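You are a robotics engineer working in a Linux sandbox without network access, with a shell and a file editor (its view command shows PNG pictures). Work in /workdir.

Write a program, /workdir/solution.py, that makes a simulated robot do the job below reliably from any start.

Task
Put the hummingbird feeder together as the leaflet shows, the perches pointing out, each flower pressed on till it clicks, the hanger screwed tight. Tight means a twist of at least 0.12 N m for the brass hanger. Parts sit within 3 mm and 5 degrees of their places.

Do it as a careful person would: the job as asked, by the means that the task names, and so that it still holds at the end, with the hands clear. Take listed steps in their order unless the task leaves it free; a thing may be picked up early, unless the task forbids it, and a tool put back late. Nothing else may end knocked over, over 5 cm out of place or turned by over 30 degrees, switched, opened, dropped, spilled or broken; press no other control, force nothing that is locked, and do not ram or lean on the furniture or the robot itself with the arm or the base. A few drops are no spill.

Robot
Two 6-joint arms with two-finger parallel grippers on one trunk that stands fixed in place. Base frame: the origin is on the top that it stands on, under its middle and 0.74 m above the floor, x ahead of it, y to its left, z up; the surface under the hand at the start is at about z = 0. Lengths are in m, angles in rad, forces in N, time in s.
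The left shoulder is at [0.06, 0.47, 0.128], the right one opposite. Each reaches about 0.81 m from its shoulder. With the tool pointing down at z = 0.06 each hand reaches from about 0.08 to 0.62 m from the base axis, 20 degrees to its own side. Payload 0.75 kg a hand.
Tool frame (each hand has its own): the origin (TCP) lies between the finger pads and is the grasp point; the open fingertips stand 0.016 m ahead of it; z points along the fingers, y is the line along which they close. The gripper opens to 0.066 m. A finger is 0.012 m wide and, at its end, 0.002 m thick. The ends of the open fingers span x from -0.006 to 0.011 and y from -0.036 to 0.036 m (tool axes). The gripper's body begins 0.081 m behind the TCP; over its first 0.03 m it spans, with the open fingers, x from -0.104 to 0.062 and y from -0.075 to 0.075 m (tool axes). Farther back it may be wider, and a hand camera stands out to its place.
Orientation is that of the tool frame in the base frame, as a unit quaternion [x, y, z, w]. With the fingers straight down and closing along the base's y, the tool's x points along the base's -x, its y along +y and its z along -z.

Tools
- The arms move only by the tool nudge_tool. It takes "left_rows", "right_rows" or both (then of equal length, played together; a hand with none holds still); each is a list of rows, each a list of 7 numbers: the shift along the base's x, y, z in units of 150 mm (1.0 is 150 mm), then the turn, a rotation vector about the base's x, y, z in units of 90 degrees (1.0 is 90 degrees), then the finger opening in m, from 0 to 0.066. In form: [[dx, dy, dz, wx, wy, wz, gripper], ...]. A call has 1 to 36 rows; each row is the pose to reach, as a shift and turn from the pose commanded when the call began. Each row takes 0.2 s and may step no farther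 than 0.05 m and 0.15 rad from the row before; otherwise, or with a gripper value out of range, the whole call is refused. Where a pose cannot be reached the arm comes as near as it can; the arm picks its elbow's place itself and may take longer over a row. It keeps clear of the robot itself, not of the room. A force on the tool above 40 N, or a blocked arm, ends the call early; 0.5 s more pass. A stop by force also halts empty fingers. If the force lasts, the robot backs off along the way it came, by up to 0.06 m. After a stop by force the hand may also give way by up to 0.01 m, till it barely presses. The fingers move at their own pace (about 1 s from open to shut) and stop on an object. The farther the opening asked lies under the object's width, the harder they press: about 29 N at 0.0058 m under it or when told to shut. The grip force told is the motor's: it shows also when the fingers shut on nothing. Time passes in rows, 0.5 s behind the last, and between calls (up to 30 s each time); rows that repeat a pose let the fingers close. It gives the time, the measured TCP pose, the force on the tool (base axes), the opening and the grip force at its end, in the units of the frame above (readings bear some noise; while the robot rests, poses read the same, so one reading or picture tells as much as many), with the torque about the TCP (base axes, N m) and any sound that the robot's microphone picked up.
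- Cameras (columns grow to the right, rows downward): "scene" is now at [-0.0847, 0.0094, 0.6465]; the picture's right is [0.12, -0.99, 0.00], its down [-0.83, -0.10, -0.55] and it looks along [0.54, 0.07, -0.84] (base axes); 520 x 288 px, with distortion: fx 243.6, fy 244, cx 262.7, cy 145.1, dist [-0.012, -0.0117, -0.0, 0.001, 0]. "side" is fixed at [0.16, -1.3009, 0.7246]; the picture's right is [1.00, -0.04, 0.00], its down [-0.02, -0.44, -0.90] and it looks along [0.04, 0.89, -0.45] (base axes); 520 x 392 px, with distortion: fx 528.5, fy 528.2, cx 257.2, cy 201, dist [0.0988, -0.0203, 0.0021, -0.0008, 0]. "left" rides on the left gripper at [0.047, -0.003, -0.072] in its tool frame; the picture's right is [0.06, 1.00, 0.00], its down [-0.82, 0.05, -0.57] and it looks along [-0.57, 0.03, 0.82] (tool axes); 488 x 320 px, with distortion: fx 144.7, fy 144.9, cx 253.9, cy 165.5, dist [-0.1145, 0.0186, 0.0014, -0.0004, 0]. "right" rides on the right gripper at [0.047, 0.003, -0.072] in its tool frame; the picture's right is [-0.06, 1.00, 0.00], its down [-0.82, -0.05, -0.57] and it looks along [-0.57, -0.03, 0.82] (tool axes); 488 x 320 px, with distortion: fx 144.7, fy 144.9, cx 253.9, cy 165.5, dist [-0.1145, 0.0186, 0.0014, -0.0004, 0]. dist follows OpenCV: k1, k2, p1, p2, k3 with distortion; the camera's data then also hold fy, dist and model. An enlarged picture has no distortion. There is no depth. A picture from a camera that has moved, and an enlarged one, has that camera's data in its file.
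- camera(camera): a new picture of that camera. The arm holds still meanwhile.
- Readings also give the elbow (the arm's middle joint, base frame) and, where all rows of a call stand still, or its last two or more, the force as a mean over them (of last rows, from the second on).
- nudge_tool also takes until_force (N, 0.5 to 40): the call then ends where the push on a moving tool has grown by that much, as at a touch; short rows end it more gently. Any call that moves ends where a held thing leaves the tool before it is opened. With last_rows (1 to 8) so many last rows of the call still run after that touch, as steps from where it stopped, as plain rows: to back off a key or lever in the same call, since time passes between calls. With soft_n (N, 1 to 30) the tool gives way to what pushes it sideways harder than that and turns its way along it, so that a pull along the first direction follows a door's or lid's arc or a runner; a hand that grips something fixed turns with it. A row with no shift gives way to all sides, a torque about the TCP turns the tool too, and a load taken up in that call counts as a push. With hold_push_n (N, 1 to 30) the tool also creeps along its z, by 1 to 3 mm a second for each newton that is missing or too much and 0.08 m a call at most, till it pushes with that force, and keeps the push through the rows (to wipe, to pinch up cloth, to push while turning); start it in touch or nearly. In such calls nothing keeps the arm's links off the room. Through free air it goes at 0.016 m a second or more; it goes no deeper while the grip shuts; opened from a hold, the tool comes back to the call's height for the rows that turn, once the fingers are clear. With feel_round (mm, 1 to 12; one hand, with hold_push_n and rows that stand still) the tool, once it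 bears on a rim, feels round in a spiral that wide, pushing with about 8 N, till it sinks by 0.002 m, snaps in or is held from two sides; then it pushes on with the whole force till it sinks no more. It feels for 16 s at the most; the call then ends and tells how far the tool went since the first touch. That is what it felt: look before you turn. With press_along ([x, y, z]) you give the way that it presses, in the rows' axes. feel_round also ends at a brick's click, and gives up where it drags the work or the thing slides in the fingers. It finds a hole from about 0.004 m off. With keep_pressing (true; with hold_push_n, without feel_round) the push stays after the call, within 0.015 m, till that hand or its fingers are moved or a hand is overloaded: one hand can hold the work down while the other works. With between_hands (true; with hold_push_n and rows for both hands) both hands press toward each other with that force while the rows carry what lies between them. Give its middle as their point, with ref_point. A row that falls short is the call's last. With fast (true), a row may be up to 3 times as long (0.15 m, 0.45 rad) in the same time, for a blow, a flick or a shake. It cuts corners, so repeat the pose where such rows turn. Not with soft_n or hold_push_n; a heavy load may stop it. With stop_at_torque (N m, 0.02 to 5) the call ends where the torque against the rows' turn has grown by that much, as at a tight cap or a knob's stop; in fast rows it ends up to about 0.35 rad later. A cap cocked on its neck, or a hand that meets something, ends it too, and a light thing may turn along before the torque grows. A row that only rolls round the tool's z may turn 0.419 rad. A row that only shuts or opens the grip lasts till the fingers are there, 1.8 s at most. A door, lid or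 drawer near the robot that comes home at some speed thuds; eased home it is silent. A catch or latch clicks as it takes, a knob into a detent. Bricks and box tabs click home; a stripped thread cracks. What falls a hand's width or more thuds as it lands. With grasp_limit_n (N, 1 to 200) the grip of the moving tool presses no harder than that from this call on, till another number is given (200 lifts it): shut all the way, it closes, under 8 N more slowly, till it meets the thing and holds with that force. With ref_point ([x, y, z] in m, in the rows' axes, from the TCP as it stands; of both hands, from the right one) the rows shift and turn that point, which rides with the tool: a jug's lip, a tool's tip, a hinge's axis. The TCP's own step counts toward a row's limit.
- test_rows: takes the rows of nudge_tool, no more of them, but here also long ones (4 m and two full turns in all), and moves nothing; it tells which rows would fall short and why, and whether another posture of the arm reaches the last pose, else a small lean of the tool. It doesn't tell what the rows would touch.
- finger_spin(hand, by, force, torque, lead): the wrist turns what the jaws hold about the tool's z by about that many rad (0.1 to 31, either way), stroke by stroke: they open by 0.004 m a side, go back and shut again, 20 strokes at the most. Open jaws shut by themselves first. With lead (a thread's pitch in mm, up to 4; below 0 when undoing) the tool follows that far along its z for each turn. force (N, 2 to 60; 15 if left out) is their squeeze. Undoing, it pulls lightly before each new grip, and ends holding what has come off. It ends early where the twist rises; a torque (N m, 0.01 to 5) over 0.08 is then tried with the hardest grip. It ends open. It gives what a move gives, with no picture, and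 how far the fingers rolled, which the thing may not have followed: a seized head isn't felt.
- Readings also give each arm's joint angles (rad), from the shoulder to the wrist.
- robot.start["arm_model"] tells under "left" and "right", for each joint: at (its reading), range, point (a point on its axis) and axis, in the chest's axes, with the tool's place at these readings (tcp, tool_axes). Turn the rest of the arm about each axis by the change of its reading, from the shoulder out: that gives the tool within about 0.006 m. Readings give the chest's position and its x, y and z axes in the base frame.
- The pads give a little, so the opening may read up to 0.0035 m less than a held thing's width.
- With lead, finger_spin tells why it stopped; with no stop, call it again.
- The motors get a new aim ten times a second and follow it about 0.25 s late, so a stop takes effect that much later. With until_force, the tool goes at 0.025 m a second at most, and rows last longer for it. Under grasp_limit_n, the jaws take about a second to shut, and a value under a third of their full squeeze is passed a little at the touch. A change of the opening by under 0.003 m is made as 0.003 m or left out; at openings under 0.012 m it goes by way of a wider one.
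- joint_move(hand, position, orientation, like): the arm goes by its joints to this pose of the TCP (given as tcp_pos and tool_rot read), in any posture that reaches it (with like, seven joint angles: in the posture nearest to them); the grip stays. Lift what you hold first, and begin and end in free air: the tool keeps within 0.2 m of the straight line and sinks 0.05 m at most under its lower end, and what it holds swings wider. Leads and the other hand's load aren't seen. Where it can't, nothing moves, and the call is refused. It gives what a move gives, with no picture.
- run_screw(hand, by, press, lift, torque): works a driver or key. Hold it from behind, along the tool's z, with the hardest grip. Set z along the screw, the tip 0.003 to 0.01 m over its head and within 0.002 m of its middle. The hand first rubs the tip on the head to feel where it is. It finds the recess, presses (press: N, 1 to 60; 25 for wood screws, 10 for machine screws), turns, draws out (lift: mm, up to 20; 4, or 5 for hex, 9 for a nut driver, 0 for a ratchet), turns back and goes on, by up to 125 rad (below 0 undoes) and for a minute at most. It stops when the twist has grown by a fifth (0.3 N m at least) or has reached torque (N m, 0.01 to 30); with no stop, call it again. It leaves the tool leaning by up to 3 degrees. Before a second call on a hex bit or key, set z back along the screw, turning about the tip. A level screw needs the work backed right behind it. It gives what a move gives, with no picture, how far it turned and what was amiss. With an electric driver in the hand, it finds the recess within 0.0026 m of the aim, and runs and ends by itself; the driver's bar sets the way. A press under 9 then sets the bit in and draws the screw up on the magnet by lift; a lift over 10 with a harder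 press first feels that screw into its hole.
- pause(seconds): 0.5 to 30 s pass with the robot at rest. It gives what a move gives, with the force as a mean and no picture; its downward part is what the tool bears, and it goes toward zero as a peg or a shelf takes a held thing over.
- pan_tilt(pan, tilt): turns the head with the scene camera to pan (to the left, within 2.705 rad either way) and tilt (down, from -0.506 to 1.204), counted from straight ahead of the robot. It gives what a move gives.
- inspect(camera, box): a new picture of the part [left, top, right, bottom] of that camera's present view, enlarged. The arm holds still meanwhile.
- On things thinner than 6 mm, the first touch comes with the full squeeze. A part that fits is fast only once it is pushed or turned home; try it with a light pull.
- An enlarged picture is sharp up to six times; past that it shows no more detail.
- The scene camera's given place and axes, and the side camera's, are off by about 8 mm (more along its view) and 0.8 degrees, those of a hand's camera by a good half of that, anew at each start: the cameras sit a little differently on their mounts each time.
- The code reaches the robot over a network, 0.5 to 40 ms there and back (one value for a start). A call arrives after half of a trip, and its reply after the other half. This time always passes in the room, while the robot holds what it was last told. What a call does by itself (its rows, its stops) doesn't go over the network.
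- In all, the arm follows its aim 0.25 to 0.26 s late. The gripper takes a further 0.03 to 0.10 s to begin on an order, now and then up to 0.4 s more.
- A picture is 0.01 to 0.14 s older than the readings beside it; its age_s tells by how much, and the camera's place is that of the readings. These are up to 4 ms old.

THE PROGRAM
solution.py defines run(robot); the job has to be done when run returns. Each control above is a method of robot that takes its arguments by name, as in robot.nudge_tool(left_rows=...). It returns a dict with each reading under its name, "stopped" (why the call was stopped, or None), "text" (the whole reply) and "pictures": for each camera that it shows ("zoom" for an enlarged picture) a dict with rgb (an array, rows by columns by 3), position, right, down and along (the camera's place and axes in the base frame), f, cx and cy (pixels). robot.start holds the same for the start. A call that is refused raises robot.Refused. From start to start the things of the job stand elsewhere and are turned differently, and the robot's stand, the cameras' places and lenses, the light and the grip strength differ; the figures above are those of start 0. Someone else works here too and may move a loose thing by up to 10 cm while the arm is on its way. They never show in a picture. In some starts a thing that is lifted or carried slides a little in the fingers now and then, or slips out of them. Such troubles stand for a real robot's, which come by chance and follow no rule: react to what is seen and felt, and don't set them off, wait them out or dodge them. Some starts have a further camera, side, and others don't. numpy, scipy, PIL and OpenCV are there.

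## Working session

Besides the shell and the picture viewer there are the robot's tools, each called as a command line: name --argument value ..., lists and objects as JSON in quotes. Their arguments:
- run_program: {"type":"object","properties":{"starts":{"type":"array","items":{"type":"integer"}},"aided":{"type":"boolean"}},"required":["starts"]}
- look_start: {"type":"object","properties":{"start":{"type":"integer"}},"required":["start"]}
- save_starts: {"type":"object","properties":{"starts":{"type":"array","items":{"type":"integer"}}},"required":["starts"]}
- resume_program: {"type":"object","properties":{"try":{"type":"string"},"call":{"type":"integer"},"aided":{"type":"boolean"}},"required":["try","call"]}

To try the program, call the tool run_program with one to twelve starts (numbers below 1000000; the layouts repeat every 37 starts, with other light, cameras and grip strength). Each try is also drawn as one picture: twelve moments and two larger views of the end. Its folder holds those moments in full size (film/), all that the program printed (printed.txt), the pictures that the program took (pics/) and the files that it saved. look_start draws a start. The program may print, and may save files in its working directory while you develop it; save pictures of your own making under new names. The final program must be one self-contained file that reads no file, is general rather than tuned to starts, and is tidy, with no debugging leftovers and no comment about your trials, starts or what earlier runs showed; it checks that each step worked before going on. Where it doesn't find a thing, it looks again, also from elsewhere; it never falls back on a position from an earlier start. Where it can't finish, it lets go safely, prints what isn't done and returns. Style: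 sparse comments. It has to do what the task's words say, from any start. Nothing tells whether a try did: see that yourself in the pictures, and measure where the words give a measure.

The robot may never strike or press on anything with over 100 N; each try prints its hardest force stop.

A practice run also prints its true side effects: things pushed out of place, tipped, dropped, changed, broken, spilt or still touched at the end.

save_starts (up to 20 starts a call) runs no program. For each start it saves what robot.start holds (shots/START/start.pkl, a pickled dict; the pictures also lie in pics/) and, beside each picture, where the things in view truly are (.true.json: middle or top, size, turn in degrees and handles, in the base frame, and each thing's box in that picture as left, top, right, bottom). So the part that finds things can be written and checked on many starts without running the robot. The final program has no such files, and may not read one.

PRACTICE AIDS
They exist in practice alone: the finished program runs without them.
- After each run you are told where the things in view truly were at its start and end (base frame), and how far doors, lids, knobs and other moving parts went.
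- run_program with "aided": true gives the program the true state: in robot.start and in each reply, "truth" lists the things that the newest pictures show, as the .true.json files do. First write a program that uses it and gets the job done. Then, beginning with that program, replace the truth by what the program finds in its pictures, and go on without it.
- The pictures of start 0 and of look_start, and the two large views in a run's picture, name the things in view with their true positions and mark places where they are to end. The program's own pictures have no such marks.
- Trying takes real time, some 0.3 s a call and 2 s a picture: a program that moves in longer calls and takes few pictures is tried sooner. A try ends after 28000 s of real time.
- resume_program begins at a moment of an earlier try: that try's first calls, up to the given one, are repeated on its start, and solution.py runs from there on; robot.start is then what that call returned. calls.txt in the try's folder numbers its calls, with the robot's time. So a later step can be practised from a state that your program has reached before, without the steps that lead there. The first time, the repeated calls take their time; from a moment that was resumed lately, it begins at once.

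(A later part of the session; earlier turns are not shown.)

```bash
cd /workdir && cat src/j_job.py
```

```text
class Job:
    def __init__(self, robot):
        self.robot, self.arms = robot, [Arm(robot, "left"), Arm(robot, "right")]
        self.basin, self.placed, self.doubts, self.cloth = None, [], [], NOTHING
        self.leads, self.blanks, self.fumbles = [], [], []
        self.troubles, self.searches, self.unsure = 0, 0, None
        self.site, self.moves, self.asides = None, 0, 0
        self.hanger_free, self.silent = False, 0
        self.tilts, self.rounds, self.tugs = [], 0, [0] * 4
        self.mishaps = (Trouble, robot.Refused, ValueError, cv2.error)

    # What is known of the feeder.

    def feeder(self, loose=()):
        """The model of all that is together, but for the kinds named."""
        model = BASIN.model
        for kind, goal in self.placed:
            model = model if kind in loose else model.plus(kind.model, goal)
        return model

    def mounted(self, kinds, basin):
        return [(kind.model, basin @ goal) for kind, goal in self.placed if kind in kinds]

    def solid(self, base=BASIN.points):
        parts = [apply(goal, kind.bounds.points() if kind is HANGER else kind.points) for kind, goal in self.placed]
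        return NOTHING if self.basin is None else apply(self.basin, np.vstack([base] + parts))

    def tall(self):
        P = self.solid()
        return np.vstack([P[P[:, 2] > 32][::2], self.cloth])

    def free_seats(self, kind):
        taken = [goal[:3, 3] for other, goal in self.placed if other is kind]
        return [seat for seat in kind.seats if all(norm(seat[:3, 3] - p) > 20 for p in taken)]

    def missing(self):
        return [kind for kind in STEPS if self.free_seats(kind)]

    def snaps(self):
        return sum(arm.snaps for arm in self.arms)

    def roomy(self, arm, T):
        return arm.lowest(T) > 44 and arm.room(T, self.tall()) > 12 and arm.admits(T)

    def use(self, arm):
        for other in self.arms:
            if other is not arm:
                other.park(self.tall())
        return arm

    def arm_for(self, point):
        arms = sorted((arm for arm in self.arms if arm.known), key=lambda arm: norm(flat(point) - arm.shoulder))
        change = self.troubles % 3 == 2 and norm(flat(point) - arms[-1].shoulder) < 540
        return self.use(arms[-1] if change else arms[0])

    # Looking.

    def fit_feeder(self, pic, at=None):
        """The basin's fit in a picture, near its known pose or about a point."""
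        model = self.feeder([GASKET])
        if at is None:
            return follow_basin(pic.behind(*self.mounted([GASKET], self.basin)), model, self.basin)
        return search_basin(pic, model, at, 0 if self.basin is None else bearing(self.basin[:, 0]))

    def watch(self, pic, basin):
        """Note the seats of loosely sitting parts that a picture should show and does not."""
        for kind, goal in self.placed:
            rest = [(other.model, basin @ at) for other, at in self.placed if at is not goal]
            if kind in (PERCH, MOAT) and presence(pic.behind((BASIN.model, basin), *rest), kind, basin @ goal) < 0.75:
                self.doubts.append(goal)

    def feeder_spots(self, top):
        return top.spots(BASIN if self.free_seats(COVER) else COVER, 3)

    def scene_picture(self, P):
        return enlarged(self.robot, "scene", self.eye, self.eye.pixels(P))

    def survey(self):
        """Look over the table with the arms out of the way."""
        self.use(None)
        self.pics = [self.scene_picture([(x + a, y + b, 15) for a in (0, 290) for b in (0, 580)])
                     for x in (20, 270) for y in (-560, 0)]
        self.top, self.seen = TopView(self.pics, *TABLE), self.basin
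        self.cloth = flat(self.top.P[::10, ::10][self.top.cloth[::10, ::10] > 0]) + (CLOTH_HEIGHT - 12) * Z
        for at in self.feeder_spots(self.top) + ([] if self.basin is None else [apply(self.basin, BASIN.mark)]):
            fit = self.fit_feeder(self.scene_picture(ball(at, 140)), at)
            if fit.score > 0.5:
                self.seen = fit.W
                self.watch(fit.pics[0], fit.W)
                if self.basin is None or norm(flat(fit.W[:3, 3] - self.basin[:3, 3])) > 30:
                    self.basin = pose(flat(fit.W[:3, 3]), rot(Z * bearing(fit.W[:, 0])))
                return

    def sweep(self):
        """Pictures of the table from the hands' cameras, for what the head cannot see."""
        for x, y in ((150, 290), (380, 300), (300, 60), (380, -200), (150, -230)):
            at = np.array([x, y, 15.0])
            arm = self.arm_for(at)
            arm.opening = 66
            arm.travel(arm.facing(at, 340, bearing(arm.shoulder - at)), self.tall())
            yield arm.picture(ball(at, 190)), at

    def loose_spots(self, kind, pics, low, high, basin):
        alike = [other for other in STEPS if {other.colour, kind.colour} in ({kind.colour}, {"yellow", "brass"})]
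        rod = [(BASIN.model, basin)] if kind.colour in ("yellow", "brass") and self.free_seats(COVER) else []
        return TopView([pic.behind(*self.mounted(alike, basin), *rod) for pic in pics], low, high).spots(kind)

    def places(self, kind):
        """Where to look for a loose part: first where one was seen, then anew, then from elsewhere."""
        def fresh(spots):
            return [at for at in spots if all(other is not kind or norm(at - p) > 14 for other, p in self.blanks)]

        while self.leads:
            yield self.leads.pop(0)
        self.survey()
        self.leads = fresh(self.loose_spots(kind, self.pics, *TABLE, self.seen))
        self.leads.sort(key=lambda at: sum(norm(flat(at - T[:3, 3])) < 30 for _, T in self.fumbles) // 2
                        + (norm(flat(at - self.seen[:3, 3])) < 115))
        while self.leads:
            yield self.leads.pop(0)
        for pic, at in self.sweep():
            yield from fresh(self.loose_spots(kind, [pic], at - 210, at + 210, self.basin))[:3]
        self.blanks = []

    def study(self, arm, kind, at):
        """A close look at a place. Gives the fit of a part of this kind, or None."""
        arm.opening, reach = 66, kind.radius + 45
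        yaw = bearing(arm.shoulder - at) + (0, 35, -35)[self.searches % 3] * DEG
        arm.travel(arm.facing(at, 185 + 0.8 * kind.radius, yaw), self.tall())
        pic = arm.picture(ball(at, reach))
        spots = self.loose_spots(kind, [pic], at - reach - 20, at + reach + 20, self.basin)
        for spot in sorted(spots[:3], key=lambda spot: norm(spot - at))[:2]:
            on_feeder = norm(flat(spot - self.basin[:3, 3])) < 110
            guessed = guesses(pic, kind, spot, (5, 22, 38, 60) if on_feeder else (5,))
            if guessed:
                other = self.second_look(arm, pic, apply(guessed[0][0], kind.mark), kind.radius + 22)
                fit = identify([pic, other], kind, guessed)
                if fit is not None and all(norm(apply(W, kind.mark) - apply(fit.W, kind.mark)) > 13
                                           for _, W in self.mounted([kind], self.basin)):
                    return fit

    def second_look(self, arm, pic, point, radius):
        """Another picture of a point, from well to one side of the first."""
        sight = pic.place[:3, 3] - point
        for yaw, tilt in ((0, 28), (50, 22), (-50, 22), (0, -33), (100, 15), (-100, 15), (0, 45), (60, -30), (-60, -30)):
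            T = arm.facing(point, norm(sight), camera_side(pic.tool) + yaw * DEG, tilt * DEG)
            if angle(sight, (T @ arm.mount)[:3, 3] - point) > 22 * DEG and self.roomy(arm, T):
                arm.travel(T, self.tall())
                break
        return arm.picture(ball(point, radius))

    def find(self, kind):
        for at in self.places(kind):
            arm = self.arm_for(at)
            fit = self.study(arm, kind, at)
            if fit is not None:
                self.searches = 0
                return arm, fit
            self.blanks.append((kind, at))
        self.searches += 1
        raise Trouble(f"no {kind.name} is in sight")

    def locate(self, arm, pic):
        """Take the basin's pose from a picture; if it is not there, search in a wider one."""
        fit = self.fit_feeder(pic)
        if fit.score < 0.6:
            middle = apply(self.basin, BASIN.mark)
            wide = arm.picture(ball(middle, 240)).behind(*pic.hidden[1:2] if arm.load else ())
            spots = self.feeder_spots(TopView([wide], middle - 220, middle + 220))
            fit = max([fit] + [self.fit_feeder(wide, at) for at in [middle] + spots[:2]], key=worth)
            if fit.score < 0.6:
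                raise Trouble("the basin is not where it was")
        self.basin = fit.W
        self.watch(fit.pics[0], fit.W)
        return fit

    def check_load(self, arm):
        load = arm.load
        if abs(arm.gap - load.hold.width + 1) > 4:
            raise Trouble(f"the {load.kind.name} has left the fingers")
        pic = arm.picture(ball(apply(arm.tool @ load.H, load.kind.mark), min(load.kind.radius, 76) + 4))
        fit = fit_load(pic, load)
        if fit.score < 0.55:
            raise Trouble(f"the {load.kind.name} sits badly in the fingers")
        load.H = inv(pic.tool) @ fit.W

    def seat_of(self, kind, W, seats):
        """The pose on one of these seats that a part has, in the basin's axes, or None."""
        for seat in seats:
            off, spin = difference(self.basin @ seat, W), bearing((inv(self.basin @ seat) @ W)[:, 0])
            keyed = abs(wrap(spin, 2 * np.pi / kind.spins)) < {PERCH: 10, COVER: 3.6}.get(kind, 180) * DEG
            lean = angle(W[:3, 2], self.basin[:3, 2])
            level = off[2] + kind.radius * lean < 5.5 if kind.wide else lean < 8 * DEG
            if norm(off[:2]) < 2.8 and abs(off[2]) < 5 and keyed and level:
                return seat if kind is PERCH else seat @ turn(Z * spin)

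    def seat_picture(self, arm, kind, goal, T):
        """A picture of a seat from the tool pose T. The basin's pose is taken from it, too."""
        arm.opening = 66
        arm.travel(T, self.tall())
        pic = arm.picture(ball(apply(self.basin @ goal, kind.mark), kind.radius + 40))
        self.locate(arm, pic.behind((kind.model, self.basin @ goal)))
        return pic.behind((self.feeder([PERCH]), self.basin))

    def inspect(self, arm, kind, goal, turned=0):
        """Look at a seat. Gives the pose of the part on it, or None."""
        T = arm.facing(apply(self.basin @ goal, kind.mark), 150 + 0.8 * kind.radius, camera_side(arm.tool) + turned * DEG)
        pic = self.seat_picture(arm, kind, goal, T)
        fit = max((follow_part(pic, kind, self.basin @ goal @ turn(Z * a * DEG))
                   for a in range(0, 180, 30 if kind is HANGER else 180)), key=worth)
        seat = min(kind.seats, key=lambda seat: norm(seat[:3, 3] - goal[:3, 3]))
        return self.seat_of(kind, fit.W, [seat]) if fit.score > 0.55 else None

    def confirm(self, kind, arm=None):
        """Count the part on the seat last worked on, if it sits well. Else that is the next place to look at."""
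        goal, snaps = self.unsure
        point = apply(self.basin @ goal, kind.mark)
        if arm is None or kind is HANGER or kind is FLOWER and self.snaps() == snaps:
            arm = self.arm_for(point)
        found = self.inspect(arm, kind, goal)
        for _ in range(2):
            if found is not None and kind is FLOWER and self.snaps() == snaps and not self.press_flower(arm, found):
                found = self.inspect(arm, kind, goal)
        if found is not None and kind is HANGER:
            self.tighten(arm, found)
        self.unsure = None
        if found is None:
            print(f"No {kind.name} sits well on the seat.")
            self.leads = [point]
            return False
        self.placed.append((kind, found))
        self.leads = self.leads if self.free_seats(kind) else []
        self.silent += kind is FLOWER and self.snaps() == snaps
        return True

    # Handling.

    def choose(self, arm, kind, fit, aims):
        """The best grasp and the aim that it serves. `aims` gives a penalty for each."""
        def like(T, others, degrees):
            return sum(norm(T[:3, 3] - V[:3, 3]) < 15 and norm(twist(T, V)[3:]) < degrees * DEG for V in others)

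        solid, barred, serves, options = self.solid(NOTHING) if kind is BASIN else self.solid(), [], {}, []
        for cost, number, grasp in possible_grasps(arm, self.top, fit.pics[0], kind, fit.W):
            T = grasp.tool(fit.W)
            failed = [V for hold, V in self.fumbles if hold is grasp.hold and norm(T[:3, 3] - V[:3, 3]) < 25]
            cost += 1.5 * like(T, failed, 25) + 2.5 * sum(abs(T[:3, 1] @ V[:3, 1]) > 0.9 for V in failed)
            options += [(cost + penalty, (aim, number), grasp) for aim, penalty in aims.items()]
        for _, use, grasp in sorted(options, key=lambda option: option[0]):
            T = grasp.tool(fit.W)
            if serves.get(use) is False or like(T, barred, 14) or arm.joints_for(T) is None:
                continue
            arm.opening, off = grasp.opening, backed(T, grasp.stand_off())
            if use not in serves:
                serves[use] = use[0](arm, grasp) is not None
            if serves[use] and gripper(grasp.opening).distance(apply(inv(T), solid)) > 0.5:
                if np.isfinite(arm.strain(off, 3)) and arm.admits(off, T):
                    return grasp, use[0]
                barred.append(T)
        raise Trouble(f"there is no way to take the {kind.name}")

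    def clasp(self, arm, grasp, W, squeeze):
        """Close the fingers on a part where it is. Gives its pose, as seen from close by, and the grasp."""
        kind, T = grasp.kind, grasp.tool(W)
        arm.opening, back = grasp.opening, grasp.stand_off()
        arm.travel(backed(T, back), np.vstack([self.tall(), apply(W, kind.points[::4])]))
        pic = arm.picture(ball(apply(W, kind.mark), kind.radius + 8))
        fit = self.fit_feeder(pic) if kind is BASIN else follow_part(pic.behind(*self.mounted([COVER], self.basin)), kind, W)
        if fit.score < (0.6 if kind.wide else 0.5):
            raise Trouble(f"the {kind.name} is not where it was")
        if kind is not PERCH:
            moved = pose(fit.W[:3, 3], align(W[:3, 2], fit.W[:3, 2]) @ W[:3, :3])
            grasp = Grasp(kind, grasp.hold, grasp.H @ inv(moved) @ fit.W)
        T = grasp.tool(fit.W)
        arm.move(arm.within_reach(backed(T, back - 9)), backed(T, 14), step=20)
        arm.settle(backed(T, 14), 0.8, 3)
        arm.move(T, step=5, free=False)
        if arm.miss(T) @ T[:3, 2] > 2:
            arm.move(backed(T, -1), free=False)
            if arm.miss(T) @ T[:3, 2] > grasp.hold.depth + 1.5:
                self.rake(arm, Surroundings(pic, kind, fit.W), T)
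                raise Trouble(f"the fingers do not get round the {kind.name}")
            arm.send([arm.q])
        arm.grip(squeeze)
        if abs(arm.gap - grasp.hold.width + 1) > 3.5:
            raise Trouble(f"the fingers did not get the {kind.name}")
        return fit.W, grasp
< truncated lines 288-409 >
...ing till it is tight. The fingertips bear on its knob, which holds the feeder still."""
        def above(height, roll):
            p = apply(self.basin, goal[:3, 3] * Z + height * Z) + TIPS[2] * Z
            q = arm.joints_for(downward(p, bearing(arm.shoulder - p)))
            if q is None:
                raise Trouble("the hanger is out of reach")
            return arm.chain.forward(np.r_[q[:5], sense * roll] + arm.offsets)

        def first_roll(ring, loose):
            """Closing jaws turn a ring that stands askew, so they may meet it askew only while it is loose."""
            lead = (ring - bearing(above(20, -2.85)[:, 0])) % np.pi
            return -2.85 + (np.pi - lead + 0.1) * (lead > (1.15 if loose else 0.15))

        def stroke(first, step):
            """The wrist's angle at which the hanger held against it, or None."""
            for to in [first, *np.linspace(first, 2.85, int((2.85 - first) / step) + 2)]:
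                twists.append(arm.roll(sense * to, 18))
                idle = np.clip(max(twists[:10]), 0.08, 0.16)
                if twists[-1] > idle + 0.2 or min(twists[-5:]) > idle + 0.12:
                    return to

        sense, twists, held = -np.sign(arm.chain.links(arm.q)[2][5, 2]), [], None
        roll, arm.opening = first_roll(bearing((self.basin @ goal)[:, 0]), False), 46
        arm.travel(above(92, roll), self.tall())
        arm.settle(above(92, roll), 1.5)
        try:
            for count in range(14):
                arm.move(above(23, roll), step=15)
                pic = arm.picture(ball(apply(self.basin, 30 * Z), 95))
                self.locate(arm, pic.behind((HANGER.bounds, self.basin @ goal)))
                arm.settle(above(20, roll), 0.6)
                arm.grip(HANGER.squeeze)
                arm.move(above(12, roll), step=3, free=False)
                # It counts as tight only if it holds again at once under a fresh grip.
                before, held = held, stroke(roll, 0.36 if held is None else 0.13)
                for push in (8, 0):
                    arm.roll(arm.q[5] - sense * 0.03, push)
                if before is not None and held is not None and held < roll + 1.3:
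                    return
                roll = first_roll(bearing(arm.tool[:, 0]) + 0.3, count < 3 and held is None)
                self.unhand(arm, 46)
                arm.move(above(23, sense * arm.q[5]), step=5, free=False)
            raise Trouble("the hanger does not get tight")
        finally:
            self.unhand(arm, 46)
            arm.move(raised(arm.tool, 85), step=15, free=False)

    def insert(self, arm):
        """Bring the load onto a free seat, still gripped. Gives the tool's pose for that seat."""
        kind = arm.load.kind
        for _ in range(2 if kind is COVER else 4):
            goal = self.goal_for(arm, arm.load, slack=4)
            if goal is None:
                break
            planned = self.basin @ goal @ inv(arm.load.H)
            arm.travel(raised(planned, kind.clear) if kind is COVER else self.vantage(arm, planned), self.tall())
            self.check_load(arm)
            if kind is not COVER:
                near = apply(self.basin, goal[:3, 3] * [0.5, 0.5, 0] + 30 * Z)
                self.locate(arm, arm.picture(ball(near, 95)).behind((kind.model, arm.tool @ arm.load.H)))
            T = self.basin @ goal @ inv(arm.load.H)
            if norm(twist(planned, T)[:3]) > 15 or norm(twist(planned, T)[3:]) > 8 * DEG:
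                continue
            arm.travel(raised(T, kind.clear), self.tall())
            if kind is GASKET:
                arm.settle(raised(T, kind.clear), 1.0, 2)
            if kind is COVER and not self.lower(arm, T, ROD_TOP - goal[2, 3] - 7, feel=False):
                break
            self.unsure = (goal, self.snaps())
            if self.lower(arm, T, kind.entry, feel=kind is not GASKET) or self.snaps() > self.unsure[1]:
                return T
            stuck = arm.tool
            arm.move(raised(stuck, kind.clear + arm.miss(T)[2]), step=9, free=False)
            if kind is HANGER and self.came_along(arm, arm.tool @ inv(stuck)):
                return T
        raise Trouble(f"the {kind.name} does not go onto its seat")

    def came_along(self, arm, lift):
        """Whether the feeder has risen with the load, as it does once the thread has taken."""
        pic = arm.picture(ball(apply(self.basin, 45 * Z), 105)).behind((arm.load.kind.model, arm.tool @ arm.load.H))
        fit = max((follow_basin(pic, self.feeder([GASKET]), W) for W in (self.basin, lift @ self.basin)), key=worth)
        return fit.score > 0.5 and fit.W[2, 3] > self.basin[2, 3] + 14

    def fit_one(self):
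        """One go at putting the next part on. If it lies badly for that, it is only laid out better."""
        kind = self.missing()[0]
        if self.unsure and not kind.wide:
            self.survey()
            if self.confirm(kind):
                return
        self.unsure = None
        self.site_basin()
        arm, fit = self.find(kind)
        seated = self.seat_of(kind, fit.W, self.free_seats(kind))
        if seated is not None:
            self.unsure = (seated, self.snaps())
            if self.confirm(kind, arm):
                return
        aside = {self.standing: 4.5, self.lying: 6}
        aims = {functools.partial(self.goal_for, slack=18): 0, self.goal_for: 1.5}
        if kind is COVER and norm(flat(fit.W[:3, 3] - self.basin[:3, 3])) < 100:
            aims = {}
        # The held cover hides the feeder, so the look at the gasket is also the last one at where that stands.
        elif not self.review(arm, GASKET if kind is COVER else None):
            return
        grasp, aim = self.choose(arm, kind, fit, {**aims, **aside})
        self.pick(arm, grasp, fit.W)
        if aim in aside:
            self.check_load(arm)
            return self.put_aside(arm, aside)
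        self.asides = 0
        self.seat(arm, self.insert(arm))
        self.release(arm, 88 if kind is HANGER else 38, 6 if kind is MOAT else 10)
        self.confirm(kind, arm)

    def perch_ways(self, seat):
        """Arms that get at the perch on a seat, each with a pose that shows it from its side and a grasp on its flanks."""
        W = self.basin @ seat
        point = apply(W, 12 * X + 6 * Z)
        arms = sorted(self.arms, key=lambda arm: norm(point - arm.shoulder) * (arm.parked + 5))
        flanks = [(hold, G) for hold, G, _ in sorted(grips(PERCH), key=lambda grip: grip[2]) if abs(G[1, 1]) > 0.9]
        for by_stem, arm, (hold, G) in itertools.product((False, True), arms, flanks):
            q, grasp = arm.joints_for(W @ G), Grasp(PERCH, hold, inv(G))
            if q is None or by_stem != (hold.point[0] > 0):
                continue
            self.use(arm).opening = grasp.opening
            if all(placement(arm, grasp, self.basin, [seat @ turn(Y * droop * DEG)], self.solid(), 9) is not None
                   for droop in (5, 0)):
                arm.opening, views = 66, []
                for tilt, yaw, side in itertools.product((30, 15, -45), (90, 120, 60), (1, -1)):
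                    T = arm.facing(point, 165, bearing(W[:, 0]) + side * yaw * DEG, tilt * DEG)
                    if np.isfinite(arm.strain(T, 5)):
                        views.append((abs(arm.joints_for(T)[5] - q[5]) + abs(yaw - 90) / 20 + abs(tilt - 30) / 20, T))
                view = next((T for _, T in sorted(views, key=lambda view: view[0]) if self.roomy(arm, T)), None)
                if view is not None:
                    yield arm, view, grasp

    def straighten(self, arm, grasp, W, level):
        """Swing a drooping perch's foot outward, gently, or the other perches are shaken down again."""
        W, _ = self.clasp(arm, grasp, W, 5)
        swing, H = difference(W, pose(W[:3, 3], (level @ turn(-Y * DEG))[:3, :3]))[3:], inv(W) @ arm.tool
        way = [W @ swung(pose(X * share), swing * share, 14 * Z) @ H for share in np.linspace(0.1, 1, 8)]
        arm.move(*way, free=False)
        # The jaws open while they still pull it outward and down, for it would droop anew if it fell or slid back.
        for down in (1.5, 2.5, 3.5):
            arm.move(pose(unit(flat(W[:3, 0])) * 1.5 - Z * down) @ arm.tool, step=0.7, free=False)
            if arm.miss(way[-1])[2] > 0.3:
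                break
        arm.opening = 24
        arm.send([arm.aim] * 2)
        arm.move(arm.within_reach(backed(arm.tool, 38)), step=13, free=False)

    def level_one(self):
        """Check the next perch, which may droop as far as its socket's play allows. A hard case is tried another way."""
        number, tilts, self.tilts = self.rounds % 4, self.tilts, []
        seat, self.rounds = PERCH.seats[number], self.rounds + 1
        ways = list(itertools.islice(self.perch_ways(seat), 1 + self.tugs[number] // 2 % 3))
        if not ways:
            raise Trouble("a perch is out of reach")
        arm, view, grasp = ways[-1]
        self.tugs[number] += 1
        fit = fit_droop(self.seat_picture(self.use(arm), PERCH, seat, view), self.basin @ seat)
        tilt = norm(difference(self.basin @ seat, fit.W)[3:]) / DEG
        if fit.score < 0.6 or self.seat_of(PERCH, fit.W, [seat]) is None:
            self.doubts.append(seat)
            self.review(arm, None)
        elif tilt < 3.4:
            self.tilts, self.tugs[number] = tilts + [tilt], 0
        else:
            self.straighten(arm, grasp, fit.W, self.basin @ seat)

    def recover(self):
        """Put down what a hand still holds and get both hands clear."""
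        for arm in self.arms:
            with contextlib.suppress(*self.mishaps):
                if arm.load and arm.gap > 3:
                    arm.move(arm.within_reach(raised(arm.tool, arm.load.kind.clear)), free=False, step=15)
                    with contextlib.suppress(*self.mishaps):
                        self.survey()
                    self.put_aside(arm, [self.standing, self.lying])
            with contextlib.suppress(*self.mishaps):
                if arm.load or not arm.parked and arm.lowest(arm.tool) < 130:
                    self.release(arm)

    def persist(self, done, action, tries):
        for _ in range(tries):
            if done():
                return
            try:
                action()
            except self.mishaps as trouble:
                print("Trying again:", trouble)
                self.troubles, self.leads = self.troubles + 1, []
                self.recover()
        if not done():
            raise Trouble("too many attempts have failed")

    # The steps.

    def learn_arm(self):
        """Calibrate one more arm, the nearer to the basin first."""
        if any(arm.known for arm in self.arms):
            self.site_basin()
        self.basin = None
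        self.survey()
        if self.basin is None:
            raise Trouble("the basin is not in sight")
        arm = min((arm for arm in self.arms if not arm.known), key=lambda arm: norm(self.basin[:3, 3] - arm.shoulder))
        self.basin = calibrate(self.use(arm), self.basin)

    def site_basin(self):
        """Carry the basin to a better place, if there is one."""
        stayed = self.site is not None and norm(flat(self.basin[:3, 3] - self.site)) < 25
        if stayed or self.moves == 7 or not self.free_seats(MOAT):
            return
        self.survey()
        rest = TopView([pic.behind(*self.mounted(STEPS, self.seen)) for pic in self.pics], *TABLE)
        site = basin_site(self.arms, rest, self.seen, bool(self.free_seats(PERCH)))
        if site is not None:
            self.moves += 1
            arm, middle = self.arm_for(self.basin[:3, 3]), apply(self.basin, BASIN.mark)
            arm.travel(arm.facing(middle, 260, bearing(arm.shoulder - middle)), self.tall())
            fit = self.locate(arm, arm.picture(ball(middle, 120)))
            grasp, _ = self.choose(arm, BASIN, fit, {lambda arm, grasp: arm.joints_for(raised(site @ inv(grasp.H), 45)): 0})
            self.pick(arm, grasp, fit.W)
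            T = site @ inv(arm.load.H)
            arm.move(raised(arm.tool, 12), raised(T, 38), step=20)
            self.basin = self.touch_down(arm, T)
        self.site = self.basin[:3, 3]

    def free_hanger(self):
        """Lay the hanger elsewhere if it touches a part that is needed before it."""
        arm, fit = self.find(HANGER)
        pic, near = fit.pics[0], (apply(fit.W, HANGER.points)[:, None] + ball(0, 4)).reshape(-1, 3)
        others = np.max([tint(pic, kind.colour) for kind in (PERCH, GASKET, MOAT)], 0)
        self.hanger_free = (sample(others, pic.pixels(near)[None, ::3]) > 0.6).mean() < 0.002
        if not self.hanger_free:
            self.pick(arm, self.choose(arm, HANGER, fit, {self.lying: 0})[0], fit.W)
            self.check_load(arm)
            self.put_aside(arm, [self.lying])

    def prepare(self):
        self.use(None)
        self.robot.pan_tilt(pan=0.0, tilt=1.05)
        self.eye = Picture(self.robot.camera(camera="scene")["pictures"]["scene"])
        self.persist(lambda: all(arm.known for arm in self.arms), self.learn_arm, 9)
        with contextlib.suppress(Trouble):
            self.persist(lambda: self.hanger_free, self.free_hanger, 3)

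    def assemble(self):
        self.leads = []
        self.persist(lambda: not self.missing(), self.fit_one, 50)
        # Work on the feeder shakes the perches, so they come last. All four must be seen level with no touch between.
        self.persist(lambda: len(self.tilts) == 4, lambda: self.fit_one() if self.missing() else self.level_one(), 40)

    def review(self, arm, kind):
        """Whether the parts of a kind, and those in doubt, are still on. One that has come off no longer counts."""
        count = len(self.placed)
        for entry in [entry for entry in self.placed if entry[0] is kind or any(entry[1] is at for at in self.doubts)]:
            self.placed = [other for other in self.placed if other is not entry]
            try:
                if self.inspect(self.use(arm), *entry) is None and self.inspect(arm, *entry, turned=35) is None:
                    print(f"A {entry[0].name} is off its seat.")
                    entry, self.leads = None, []
            finally:
                self.placed += [entry] if entry else []
        self.doubts = []
        return len(self.placed) == count

    def finish(self):
        self.recover()
        for arm in self.arms:
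            with contextlib.suppress(*self.mishaps):
                arm.park(self.tall())
        missing = [f"{len(self.free_seats(kind))} {kind.name}" for kind in self.missing()]
        if len(self.tilts) < 4:
            missing.append("the perches' levelling")
        if self.silent:
            missing.append(f"{self.silent} flower not heard to click")
        if missing:
            print("Not done: " + ", ".join(missing))
        else:
            print(f"Done: the flowers clicked, the hanger is tight, the perches are within {max(self.tilts):.1f} degrees.")
```

```bash
cd /workdir && sed -n 286,412p src/j_job.py; cat src/z_run.py; cat scratch/t19.py; cat tools/lib.py
```

```text
            raise Trouble(f"the fingers did not get the {kind.name}")
        return fit.W, grasp

    def rake(self, arm, around, T):
        """One finger stands on an edge beside a lying part: draw the part away from there with it."""
        cost, side = min((around.cost(T @ pose(Y * side * 12), arm.opening + 3), side) for side in (-1, 1))
        if arm.lowest(T) < around.table + 9 and cost + 1 < around.cost(T @ pose(Y * side * -4), arm.opening + 3):
            arm.move(raised(arm.tool, -2.5) @ pose(Y * side * 19), step=3, free=False)

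    def pick(self, arm, grasp, W):
        self.fumbles.append((grasp.hold, grasp.tool(W)))
        W, grasp = self.clasp(arm, grasp, W, grasp.kind.squeeze)
        slid = apply(inv(arm.tool) @ W, grasp.point) - grasp.hold.pads
        grasp.H = pose(slid * [1, 0, 1]) @ grasp.H
        arm.load = grasp
        arm.move(raised(arm.tool, 26), step=9, free=False)
        self.fumbles.pop()

    def unhand(self, arm, opening):
        """Stop pressing first, or the hand would drop as it opens."""
        arm.send([arm.q])
        arm.opening, arm.load = min(66, opening), None
        arm.send([arm.q] * (2 + int((opening - arm.gap) / 12)))

    def release(self, arm, back=38, spread=10):
        self.unhand(arm, arm.gap + spread)
        arm.move(arm.within_reach(backed(arm.tool, back)), step=13, free=False)

    def touch_down(self, arm, T):
        """Lower the load till the table bears it, and let go."""
        arm.move(raised(T, 8), step=15)
        for height in range(2, -14, -3):
            arm.move(raised(T, height), free=False, step=3)
            if -arm.miss(T)[2] - height > 3:
                break
        W = arm.tool @ arm.load.H
        self.release(arm)
        return W

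    def standing(self, arm, grasp, upright=True):
        return set_down_pose(arm, self.top, grasp, free_spot(arm, self.top, self.basin), self.solid(), upright)

    def lying(self, arm, grasp):
        return self.standing(arm, grasp, False)

    def put_aside(self, arm, aims):
        kind = arm.load.kind
        T = next((T for T in (aim(arm, arm.load) for aim in aims) if T is not None), None)
        if T is None:
            raise Trouble(f"there is no place to put the {kind.name} down")
        arm.travel(raised(T, 30), self.tall())
        self.leads.insert(0, flat(apply(self.touch_down(arm, T), kind.mark)) + 15 * Z)
        self.asides += 1
        if self.asides > 2:
            self.site, self.asides, self.troubles = None, 0, self.troubles + 1

    def goal_for(self, arm, grasp, slack=9):
        return placement(arm, grasp, self.basin, self.free_seats(grasp.kind), self.solid(), slack)

    def vantage(self, arm, T):
        """A pose near T from which the camera sees the seat and the feeder past the load."""
        kind, hover, back = arm.load.kind, raised(T, arm.load.kind.clear), -heading(camera_side(T))
        mouth, best = apply(T @ arm.load.H, Z * (kind.entry + 2)), (-1, hover)
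        for shift in [back * d for d in (0, 25, 50, 90, 140)] + [np.cross(back, Z) * d for d in (110, -110, 190, -190)]:
            V = pose(shift) @ hover
            if arm.room(V, self.tall()) > 8 and np.isfinite(arm.strain(V)):
                pic = arm.view(copy.copy(arm.lens), V).behind((kind.model, V @ arm.load.H))
                seen = min(Outline(pic, self.feeder(), self.basin).share, 0.45) + 0.3 * pic.clear(mouth[None])[0]
                if seen - norm(shift) / 900 > best[0] and arm.admits(V):
                    best = (seen - norm(shift) / 900, V)
        return best[1]

    def lower(self, arm, T, gate, feel):
        """Whether the load goes down past a height over T at which it may catch."""
        def caught():
            return -arm.miss(T)[2] > gate - 3

        arm.move(raised(T, gate + 3.5), step=12)
        arm.settle(raised(T, gate + 3.5), 0.5)
        arm.move(raised(T, gate - 2.5), step=2, free=False)
        arm.move(raised(T, gate - 6), step=2, free=False)
        if caught() and arm.force[2] < 6:
            arm.move(raised(T, gate - 9), step=2, free=False)
        if caught() and feel:
            arm.feel()
        # If it is all the way down, it has only dragged the feeder aside.
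        return not caught() and norm(flat(arm.miss(T))) < (10 if -arm.miss(T)[2] < 4.5 else 5.5)

    def seat(self, arm, T):
        """Push the load home. From here on it is never lifted unseen, for it may have snapped fast."""
        kind, arm.load = arm.load.kind, None
        if kind is GASKET:
            # Drawn against the near wall, its far side drops in and the outer finger gets past the rim.
            out = unit(flat(T[:3, 3] - self.basin[:3, 3]))
            for by, height in ((4.5, 4), (4.5, -0.5), (2, -1)):
                arm.move(pose(out * by + Z * height) @ T, step=2, free=False)
            return
        for height in (*np.arange(1, -arm.miss(T)[2] - 2, 6)[::-1], -3):
            arm.move(raised(T, height), step=3, free=False)
            if -arm.miss(T)[2] > height + 7:
                break
        for force in (8, 13):
            if -arm.miss(T)[2] > 2:
                arm.press(force)

    def press_flower(self, arm, goal):
        """Bear on the flower's top with the fingertips till it snaps."""
        top, snaps = apply(self.basin @ goal, 22 * Z), arm.snaps
        poses = (downward(top, bearing(top - self.basin[:3, 3]) + yaw * DEG) @ pose(-TIPS) for yaw in (0, 180, 30, -30))
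        T = min((arm.within_reach(raised(T, 30), top) for T in poses), key=lambda T: angle(T[:3, 2], -Z) + arm.strain(T) / 4)
        T = pose(top - apply(T, TIPS)) @ T
        arm.opening = 16
        arm.travel(raised(T, 25), self.tall())
        arm.move(raised(T, 6), step=10)
        arm.settle(raised(T, 6), 1.0, 3)
        arm.move(raised(T, -3), step=3, free=False)
        for force in (8, 14, 19, 23, 27, 30):
            if arm.snaps == snaps and arm.force[2] < 36:
                arm.press(force)
        self.release(arm)
        return arm.snaps > snaps

    def tighten(self, arm, goal):
        """Turn the hanger by its ring till it is tight. The fingertips bear on its knob, which holds the feeder still."""
        def above(height, roll):
            p = apply(self.basin, goal[:3, 3] * Z + height * Z) + TIPS[2] * Z
            q = arm.joints_for(downward(p, bearing(arm.shoulder - p)))
def run(robot):
    job = Job(robot)
    try:
        job.prepare()
        job.assemble()
    except job.mishaps as trouble:
        print("Giving up:", trouble)
    job.finish()
import sys; sys.path.insert(0,'tools')
exec(open('tools/lib.py').read())
for n in (175,177,178):
    pic,basin,placed,at=ld('050_start27',n)
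    model=BASIN.model
    for k,g in placed:
        if k is not GASKET: model=model.plus(k.model,g)
    for W in (basin,raised(basin,31),pose([0,8,31])@basin):
        f=follow_basin(pic,model,W); print(n,'%.2f %.2f'%(f.score,f.inner),f.W[:3,3]-basin[:3,3],bearing((inv(basin)@f.W)[:,0])/DEG)
import glob,pickle,sys
for _f in sorted(glob.glob('/workdir/src/[a-y]_*.py')):
    exec(compile(open(_f).read(),_f,'exec'))
np.set_printoptions(precision=2,suppress=True,linewidth=200)
exec(open('/workdir/tools/draw.py').read())
def load(run): return pickle.load(open(glob.glob(f'/workdir/runs/{run}*/log.pkl')[0],'rb'))
def load_ck(pattern):
    class U(pickle.Unpickler):
        def persistent_load(s,k): return None if k in('robot','Refused') else globals()[k]
    return U(open(glob.glob('/workdir/scratch/ck/'+pattern+'*')[0],'rb')).load()[0]
class _U(pickle.Unpickler):
    def persistent_load(s,k): return None if k in('robot','Refused') else globals()[k]
def ld(run,n):
    things=_U(open(glob.glob(f'/workdir/runs/{run}*/dbg/{n:03d}_*.pkl')[0],'rb')).load()
    for p in things:
        if isinstance(p,Picture): p.smooth=cv2.GaussianBlur(p.rgb.astype(np.float32),(0,0),0.7)
    return things
```

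```bash
cd /workdir && cat src/f_arm.py src/h_calibrate.py
```

```text
DOWN = np.diag([-1.0, 1.0, -1.0])
ROW_UNITS = np.array([150] * 3 + [np.pi / 2] * 3)
STIFFNESS = np.array([200, 200, 200, 100, 100, 50])
NOTHING = np.zeros((0, 3))


class Trouble(Exception):
    """A step went wrong in a way that a fresh attempt may mend."""


def downward(p, yaw, tilt=0.0):
    """A tool pose with the camera on the side `yaw`; a tilt above 0 lowers the camera."""
    return pose(p, rot(Z * (yaw + np.pi)) @ rot(-Y * tilt) @ DOWN)


def camera_side(T):
    return bearing(T[:3, 1]) + np.pi / 2


def backed(T, by):
    return T @ pose(-Z * by)


class Arm:
    """One arm, moved in true poses: zero errors and the friction of its joints are made up for."""

    def __init__(self, robot, hand):
        self.robot, self.hand = robot, hand
        self.chain = Chain(robot.start, hand)
        self.shoulder = flat(self.chain.points[0])
        self.lens = Picture(robot.start["pictures"][hand])
        self.told_mount = inv(read_pose(robot.start, hand)) @ self.lens.place
        self.mount = self.told_mount
        self.offsets = np.zeros(6)
        self.snaps, self.parked, self.known = 0, False, False
        self.note(robot.start)
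        self.opening, self.load = min(self.gap, 66), None
        self.sag, self.play = np.array([[0, 16, 8, 0, 2, 0], [7, 9, 7, 3, 3, 3]]) * 1e-3
        self.way, self.doubt = np.zeros(6), np.tile(np.diag([6e-3, 4e-3]) ** 2, (6, 1, 1))
        self.command_present_pose()

    def note(self, reply):
        self.reply = reply
        told = np.array(reply[self.hand + "_joint angles"])[JOINTS]
        q = self.chain.refine(read_pose(reply, self.hand), told)
        self.q = told if q is None else q
        self.gap = reply[self.hand + "_finger_gap"] * 1000
        self.force = np.array(reply[self.hand + "_contact_force"])
        self.snaps += bool(re.search(r"heard:.*(snap|click)", reply["text"]))

    def command_present_pose(self):
        """Rows count from the commanded pose, so that has to be known. `aim` is that pose with the arm's sag."""
        T, self.aim = self.chain.forward(self.q), self.q + self.sag
        with contextlib.suppress(self.robot.Refused):
            self.note(self.robot.joint_move(hand=self.hand, position=(T[:3, 3] / 1000).tolist(),
                                            orientation=Rotation.from_matrix(T[:3, :3]).as_quat().tolist(),
                                            like=self.reply[self.hand + "_joint angles"]))

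    @property
    def tool(self):
        return self.chain.forward(self.q + self.offsets)

    def joints_for(self, T):
        q = self.chain.inverse(T)
        return q - self.offsets if q is not None and self.chain.allows(q - self.offsets) else None

    def strain(self, T, slack=0.0):
        """How awkward a pose is: 0 at ease, about 1 with the arm stretched or the wrist at its end."""
        q = self.joints_for(T)
        if q is None or self.chain.slack(q) < slack or abs(q[5]) > 2.97 - slack / 100:
            return np.inf
        return ramp(self.chain.slack(q), 30, 0) + ramp(abs(q[5]), 2.6, 3.0)

    def rows(self, aims):
        start, *poses = (self.chain.forward(q - self.sag) for q in (self.aim, *aims))
        return {self.hand + "_rows": [[*twist(start, T) / ROW_UNITS, self.opening / 1000] for T in poses]}

    def send(self, aims, **options):
        """Command these joint angles, one after the other. Gives the reason if the robot stopped."""
        self.parked, steps = False, [self.aim]
        for q in aims:
            steps += self.chain.steps(steps[-1], q)
        for first in range(1, len(steps), 24):
            part = steps[first:first + 24]
            self.note(self.robot.nudge_tool(**self.rows(part), **options))
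            self.aim = part[-1].copy()
            if self.reply["stopped"] or "out of reach" in self.reply["text"] or norm(self.aim - self.q) > 0.25:
                reason = self.reply["stopped"] or "it fell short"
                self.command_present_pose()
                return reason

    def follow(self, path, free=True):
        """Run through joint angles, leading each joint by its play. In free air, learn from where it ends."""
        aims, last, aim, began = [], self.q, self.aim, self.q
        for q in path:
            moves = np.abs(q - last) > 8e-4
            self.way = np.where(moves, np.sign(q - last), self.way)
            aim = np.where(moves, q + self.way * self.play, aim)
            last = np.where(moves, q, last)
            aims.append(aim)
        stopped = self.send(aims)
        if stopped:
            raise Trouble(f"the {self.hand} arm was stopped: {stopped}")
        if free and norm(self.force) < 16:
            self.learn(began)

    def learn(self, began):
        """A Kalman step for each joint: how far it sags, and how wide its play is."""
        far = norm(self.q - began)
        for j, P in enumerate(self.doubt):
            P += np.diag([min(0.012 * far, 6e-3) + 5e-4, 3e-4]) ** 2
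            h = np.array([1, self.way[j]])
            miss = self.aim[j] - self.q[j] - self.way[j] * self.play[j]
            if abs(self.q[j] - began[j]) < 1e-3 and -2 * self.play[j] < miss * self.way[j] < 0:
                continue
            gain = P @ h / (h @ P @ h + (2.5e-3 + min(0.02 * far, 4e-3)) ** 2)
            P -= np.outer(gain, h @ P)
            self.aim[j] -= gain[0] * miss
            self.sag[j] -= gain[0] * miss
            self.play[j] = np.clip(self.play[j] + gain[1] * miss, 1e-3, 0.03)

    def limber(self):
        """Rock all joints to and fro to learn their play."""
        middle = self.q
        for side in (1, -1, 1, -1, 1, -1):
            self.follow([middle + side * np.array([6, 6, -6, 6, 6, 6]) * s for s in (5e-4, 1.5e-3)])

    def line(self, goal, q0, step):
        """Joint angles along a straight line of the tool's point."""
        q1 = self.joints_for(goal)
        if q1 is None:
            raise Trouble(f"the {self.hand} arm cannot reach {goal[:3, 3].round()}")
        turns = [self.chain.forward(q0 + (q1 - q0) * s + self.offsets) for s in np.linspace(0, 1, 9)]
        turned = 8 * max(norm(twist(A, B)[3:]) for A, B in zip(turns, turns[1:]))
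        p0 = turns[0][:3, 3]
        n = int(max(norm(goal[:3, 3] - p0) / step, turned / 0.12)) + 1
        path = []
        for s in np.arange(1, n + 1) / n:
            q = q0 + (q1 - q0) * s + self.offsets
            on_line = self.chain.refine(pose(p0 + (goal[:3, 3] - p0) * s, self.chain.forward(q)[:3, :3]), q)
            path.append((q if on_line is None else on_line) - self.offsets)
        return path

    def legs(self, goals, step):
        legs = []
        for goal in goals:
            legs.append(self.line(goal, legs[-1][-1] if legs else self.q, step))
        return legs

    def glide(self, path, free=True):
        before = path[-2] if len(path) > 1 else self.q
        if norm(path[-1] - before) > 0.03:
            path = path[:-1] + [path[-1] + unit(before - path[-1]) * 0.012, path[-1]]
        self.follow(path, free)

    def move(self, *goals, step=35.0, free=True):
        self.glide(sum(self.legs(goals, step), []), free)

    def within_reach(self, T, about=None):
        """T, leant toward the middle of the arm's range and turned off the wrist's end as far as it takes."""
        about = T[:3, 3] if about is None else about
        axis = unit(np.cross(about - self.shoulder, Z)) * np.sign(norm(flat(about) - self.shoulder) - 330)
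        for lean, spin in itertools.product(range(0, 60, 5), (0, 15, -15)):
            leant = swung(swung(T, Z * spin * DEG, about), axis * lean * DEG, about)
            if self.joints_for(leant) is not None:
                return leant
        return T

    def miss(self, goal):
        return goal[:3, 3] - self.tool[:3, 3]

    def settle(self, goal, within=0.5, tries=4):
        for _ in range(tries):
            if norm(self.miss(goal) * [1, 1, 0.5]) < within or norm(self.force) > 22:
                break
            self.move(goal)

    def press(self, force):
        """Bear straight down: each joint's aim is set off by its share of the force."""
        lead = self.chain.jacobian(self.q + self.offsets)[1][2] / 1000 * -force / STIFFNESS
        self.follow([self.q + lead * share for share in (0.7, 1, 1)], free=False)

    def feel(self):
        """Feel round for the opening under the load, and sink into it."""
        self.note(self.robot.nudge_tool(**self.rows([self.aim] * 4), hold_push_n=5, feel_round=4, press_along=[0, 0, -1]))
        self.command_present_pose()

    def roll(self, to, push):
        """Turn the wrist while bearing down and giving way sideways. Gives the torque against a clockwise turn."""
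        aim = self.aim + 0.5 * (self.force - push * Z) @ self.chain.jacobian(self.q + self.offsets)[1][:3] / 1000 / STIFFNESS
        aim[5] = to
        stopped = self.send([aim], stop_at_torque=0.25)
        if stopped and "torque" not in stopped:
            raise Trouble(f"the {self.hand} arm was stopped: {stopped}")
        return np.inf if stopped else self.reply[self.hand + "_torque"][2]

    def grip(self, force):
        self.opening = 0
        self.send([self.aim], grasp_limit_n=force)

    def lowest(self, T):
        low = apply(T, corners(round(self.gap)))[:, 2].min()
        return min(low, self.load.kind.lowest(T @ self.load.H)) if self.load else low

    def room(self, T, points):
        """How far the hand and its load stay from these points."""
        P = apply(inv(T), points)
        room = gripper(round(max(self.gap, self.opening))).distance(P)
        return min(room, self.load.kind.bounds.distance(apply(inv(self.load.H), P))) if self.load else room

    def clearance(self, T, gap):
        """Roughly how far the hand stays from the room that the robot keeps free round the arm's foot and the post."""
        balls = np.array([(0, side * y, z, r) for side in (-1, 1)
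                          for y, z, r in ((gap / 2 + 5, -20, 26), (gap / 2 + 2, -67, 46), (57, -91, 37))]
                         + [(57, 0, -90, 25), (-90, 0, -118, 32), (0, 0, -155, 35), (0, 0, -210, 35)])
        P = apply(T, balls[:, :3])
        body = ((self.shoulder, 30, 109), (self.shoulder, 124, 46), (0, 30, 46), (0, 600, 14))
        return min((np.hypot(norm(flat(P) - foot), np.maximum(P[:, 2] - top, 0)) - radius - balls[:, 3]).min()
                   for foot, top, radius in body)

    def hindered(self, path):
        """The numbers of those joint angles at which the arm would meet the robot's body."""
        if all(self.clearance(self.chain.forward(q + self.offsets), self.opening) > 35 for q in path):
            return []
        if abs(self.gap - self.opening) > 3 and not self.load:
            self.send([self.aim])
        picked = np.unique(np.linspace(0, len(path) - 1, 24).round().astype(int))
        text = self.robot.test_rows(**self.rows([path[k] for k in picked]))["text"]
        short = re.search(r"fall short: rows? ([\d, ]+)", text)
        return [picked[int(k) - 1] for k in re.findall(r"\d+", short[1])] if short else []

    def admits(self, *poses, spare=7):
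        """Whether the arm can take these poses in turn, and the last one with some way to spare."""
        p = flat(poses[-1][:3, 3])
        body = min((self.shoulder, 0 * p), key=lambda centre: norm(centre - p))
        qs = [self.joints_for(T) for T in (*poses, pose(spare * unit(body - p) - 2 * Z) @ poses[-1])]
        if any(q is None for q in qs) or any(self.clearance(T, self.opening) < -4 for T in poses):
            return False
        return all(k < 3 for k in self.hindered(list(np.linspace(self.q, qs[0], 5)[1:-1]) + qs))

    def routes(self, goal):
        """Ways to a pose at rising heights: straight, round the post, and round the arm's own foot."""
        for height in (52, 80, 110, 140, 180, 220):
            ends = [self.within_reach(raised(T, max(0, height - self.lowest(T)))) for T in (self.tool, goal)]
            yield ends
            if min(T[0, 3] for T in ends) < 260:
                out = [self.within_reach(pose(X * max(0, 260 - T[0, 3])) @ T) for T in ends]
                yield [ends[0], *out, ends[1]]
                spokes = [flat(T[:3, 3]) - self.shoulder for T in ends]
                out = [self.within_reach(pose(unit(v) * max(0, 290 - norm(v))) @ T) for T, v in zip(ends, spokes)]
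                swing = Z * wrap(bearing(spokes[1]) - bearing(spokes[0]))
                yield [ends[0], *(swung(out[0], swing * k / 3, self.shoulder) for k in range(3)), out[1], ends[1]]

    def travel(self, goal, tall=NOTHING):
        """Up, across and down, by the lowest route that passes the points of the tall things."""
        fallback, least = None, min(8, *(self.clearance(T, self.opening) - 2 for T in (self.tool, goal)))
        for stops in self.routes(goal):
            try:
                legs = self.legs(stops + [goal], 40)
            except Trouble:
                continue
            across = np.array(sum(legs[1:-1], legs[0][-1:]))
            poses = [self.chain.forward(q + self.offsets) for q in (*across, *(across[1:] + across[:-1]) / 2)]
            if all(self.chain.allows(q, passing=True) for q in across[1:-1]) and all(
                    self.lowest(T) > 44 and self.room(T, tall) > 11 and self.clearance(T, self.opening) > least
                    for T in poses):
                fallback = sum(legs, [])
                if not self.hindered(fallback):
                    break
        if fallback is None:
            raise Trouble(f"the {self.hand} arm finds no way to {goal[:3, 3].round()}")
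        self.glide(fallback)

    def park(self, tall=NOTHING):
        if not self.parked:
            self.travel(downward([270, 560 * np.sign(self.shoulder[1]), 200], np.pi), tall)
            self.parked = True

    def view(self, pic, T):
        """The picture as taken from the tool pose T."""
        pic.tool, pic.place, pic.hidden = T, T @ self.mount, [(fingers(round(self.gap)), T)]
        return pic

    def picture(self, P):
        """An enlarged picture of the hand's camera that takes in these points."""
        uv = self.lens.project(apply(inv(self.tool @ self.mount), P))
        pic = enlarged(self.robot, self.hand, self.lens, uv)
        q = self.chain.refine(pic.place @ inv(self.told_mount), self.q)
        pic.q = self.q if q is None else q
        return self.view(pic, self.chain.forward(pic.q + self.offsets))

    def facing(self, point, distance, yaw, tilt=0.0, lean=15 * DEG):
        """The tool pose from which the camera sees a point `lean` off the fingers' direction."""
        T = downward((0, 0, 0), yaw, tilt)
        seen = self.mount[:3, 3] + distance * np.array([-np.sin(lean), 0, np.cos(lean)])
        return self.within_reach(pose(point - apply(T, seen)) @ T, point)
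def fit_fingers(arm, pics):
    """The fingers' fit in the camera's axes, which tells where the camera sits on the hand."""
    seen = [copy.copy(pic) for pic in pics]
    for pic in seen:
        pic.place, pic.hidden = np.eye(4), []
    model, told = fingers(arm.gap), inv(arm.told_mount)
    starts = [slide(seen[-1], model, raised(told, back), seen[-1].f / 9)[0] for back in range(-16, 17, 4)]
    return max((Fit(seen, model, W, 12, trust(7, 0.4), told) for W in starts + [inv(arm.mount)]), key=lambda f: f.score)


def solve_offsets(arm, sights, guess):
    """Zero errors of the joints, and the basin's pose, from how the camera saw the basin in several postures."""
    def basin(x):
        return pose([x[6], x[7], 0]) @ guess @ turn(Z * x[8] * DEG)

    def misfit(x):
        out = [x[:6] / 3, x[6:] / [10, 10, 3]]
        for q, seen, root in sights:
            camera = arm.chain.forward(q + x[:6] * DEG) @ arm.mount
            out.append(root @ difference(seen, inv(camera) @ basin(x)))
        return np.concatenate(out)

    x = least_squares(misfit, np.r_[arm.offsets / DEG, 0, 0, 0], loss="soft_l1", f_scale=2).x
    arm.offsets = x[:6] * DEG
    return basin(x), norm(misfit(x)[9:].reshape(-1, 6))


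def whitening(fit):
    spread = np.linalg.inv(fit.weights + trust(50, 20)) * 4 + np.linalg.inv(trust(0.3, 0.12))
    return np.linalg.cholesky(np.linalg.inv(spread)).T


def sight_basin(pic, basin, sure):
    """The bare basin's fit from an arm whose errors are not yet known."""
    W = slide(pic, BASIN.model, basin, pic.f * (0.05 if sure else 0.2))[0]
    rough = [Fit([pic], BASIN.model, W @ turn(Z * a * DEG), 16, trust(20, 3)) for a in ((0,) if sure > 2 else (0, -6, 6))]
    return max((Fit([pic], BASIN.model, fit.W, 6, trust(20, 3)) for fit in rough), key=lambda fit: fit.score)


def calibrate(arm, guess):
    """Learn the arm's errors by looking at the basin from all round. Gives the basin's pose."""
    pics, sights, basin, mounted = [], [], guess, False
    home = bearing(arm.shoulder - guess[:3, 3])
    views = ((300, 0, 0), (240, 0, 22), (240, 50, -22), (235, 100, 0), (330, 40, 0), (240, -30, -22), (235, -90, 15))
    arm.opening = 66
    for count, (distance, yaw, tilt) in enumerate(views, 1):
        middle = apply(basin, BASIN.mark)
        T = arm.facing(middle, distance, home + yaw * DEG, tilt * DEG, 26 * DEG)
        if not arm.admits(T):
            continue
        arm.move(T)
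        tips = apply(arm.tool, [(x, y, z) for x in (-5, 20) for y in (-48, 48) for z in (15, -10)])
        pics.append(arm.picture(np.vstack([ball(middle, 105 if sights else 150), tips])))
        if len(pics) in (1, 3) or count == len(views):
            fit = fit_fingers(arm, pics)
            if fit.score > 0.5:
                arm.mount, mounted = inv(fit.W), True
        pic = arm.view(pics[-1], pics[-1].tool)
        fit = sight_basin(pic, basin, len(sights))
        if fit.score > 0.6:
            sights.append((pic.q, inv(pic.place) @ fit.W, whitening(fit)))
            basin, misfits = solve_offsets(arm, sights, guess)
    if len(sights) < 5 or not mounted or np.sort(misfits)[-2] > 8:
        arm.offsets = np.zeros(6)
        raise Trouble(f"the views of the {arm.hand} hand do not agree")
    arm.limber()
    arm.known = True
    return basin
```

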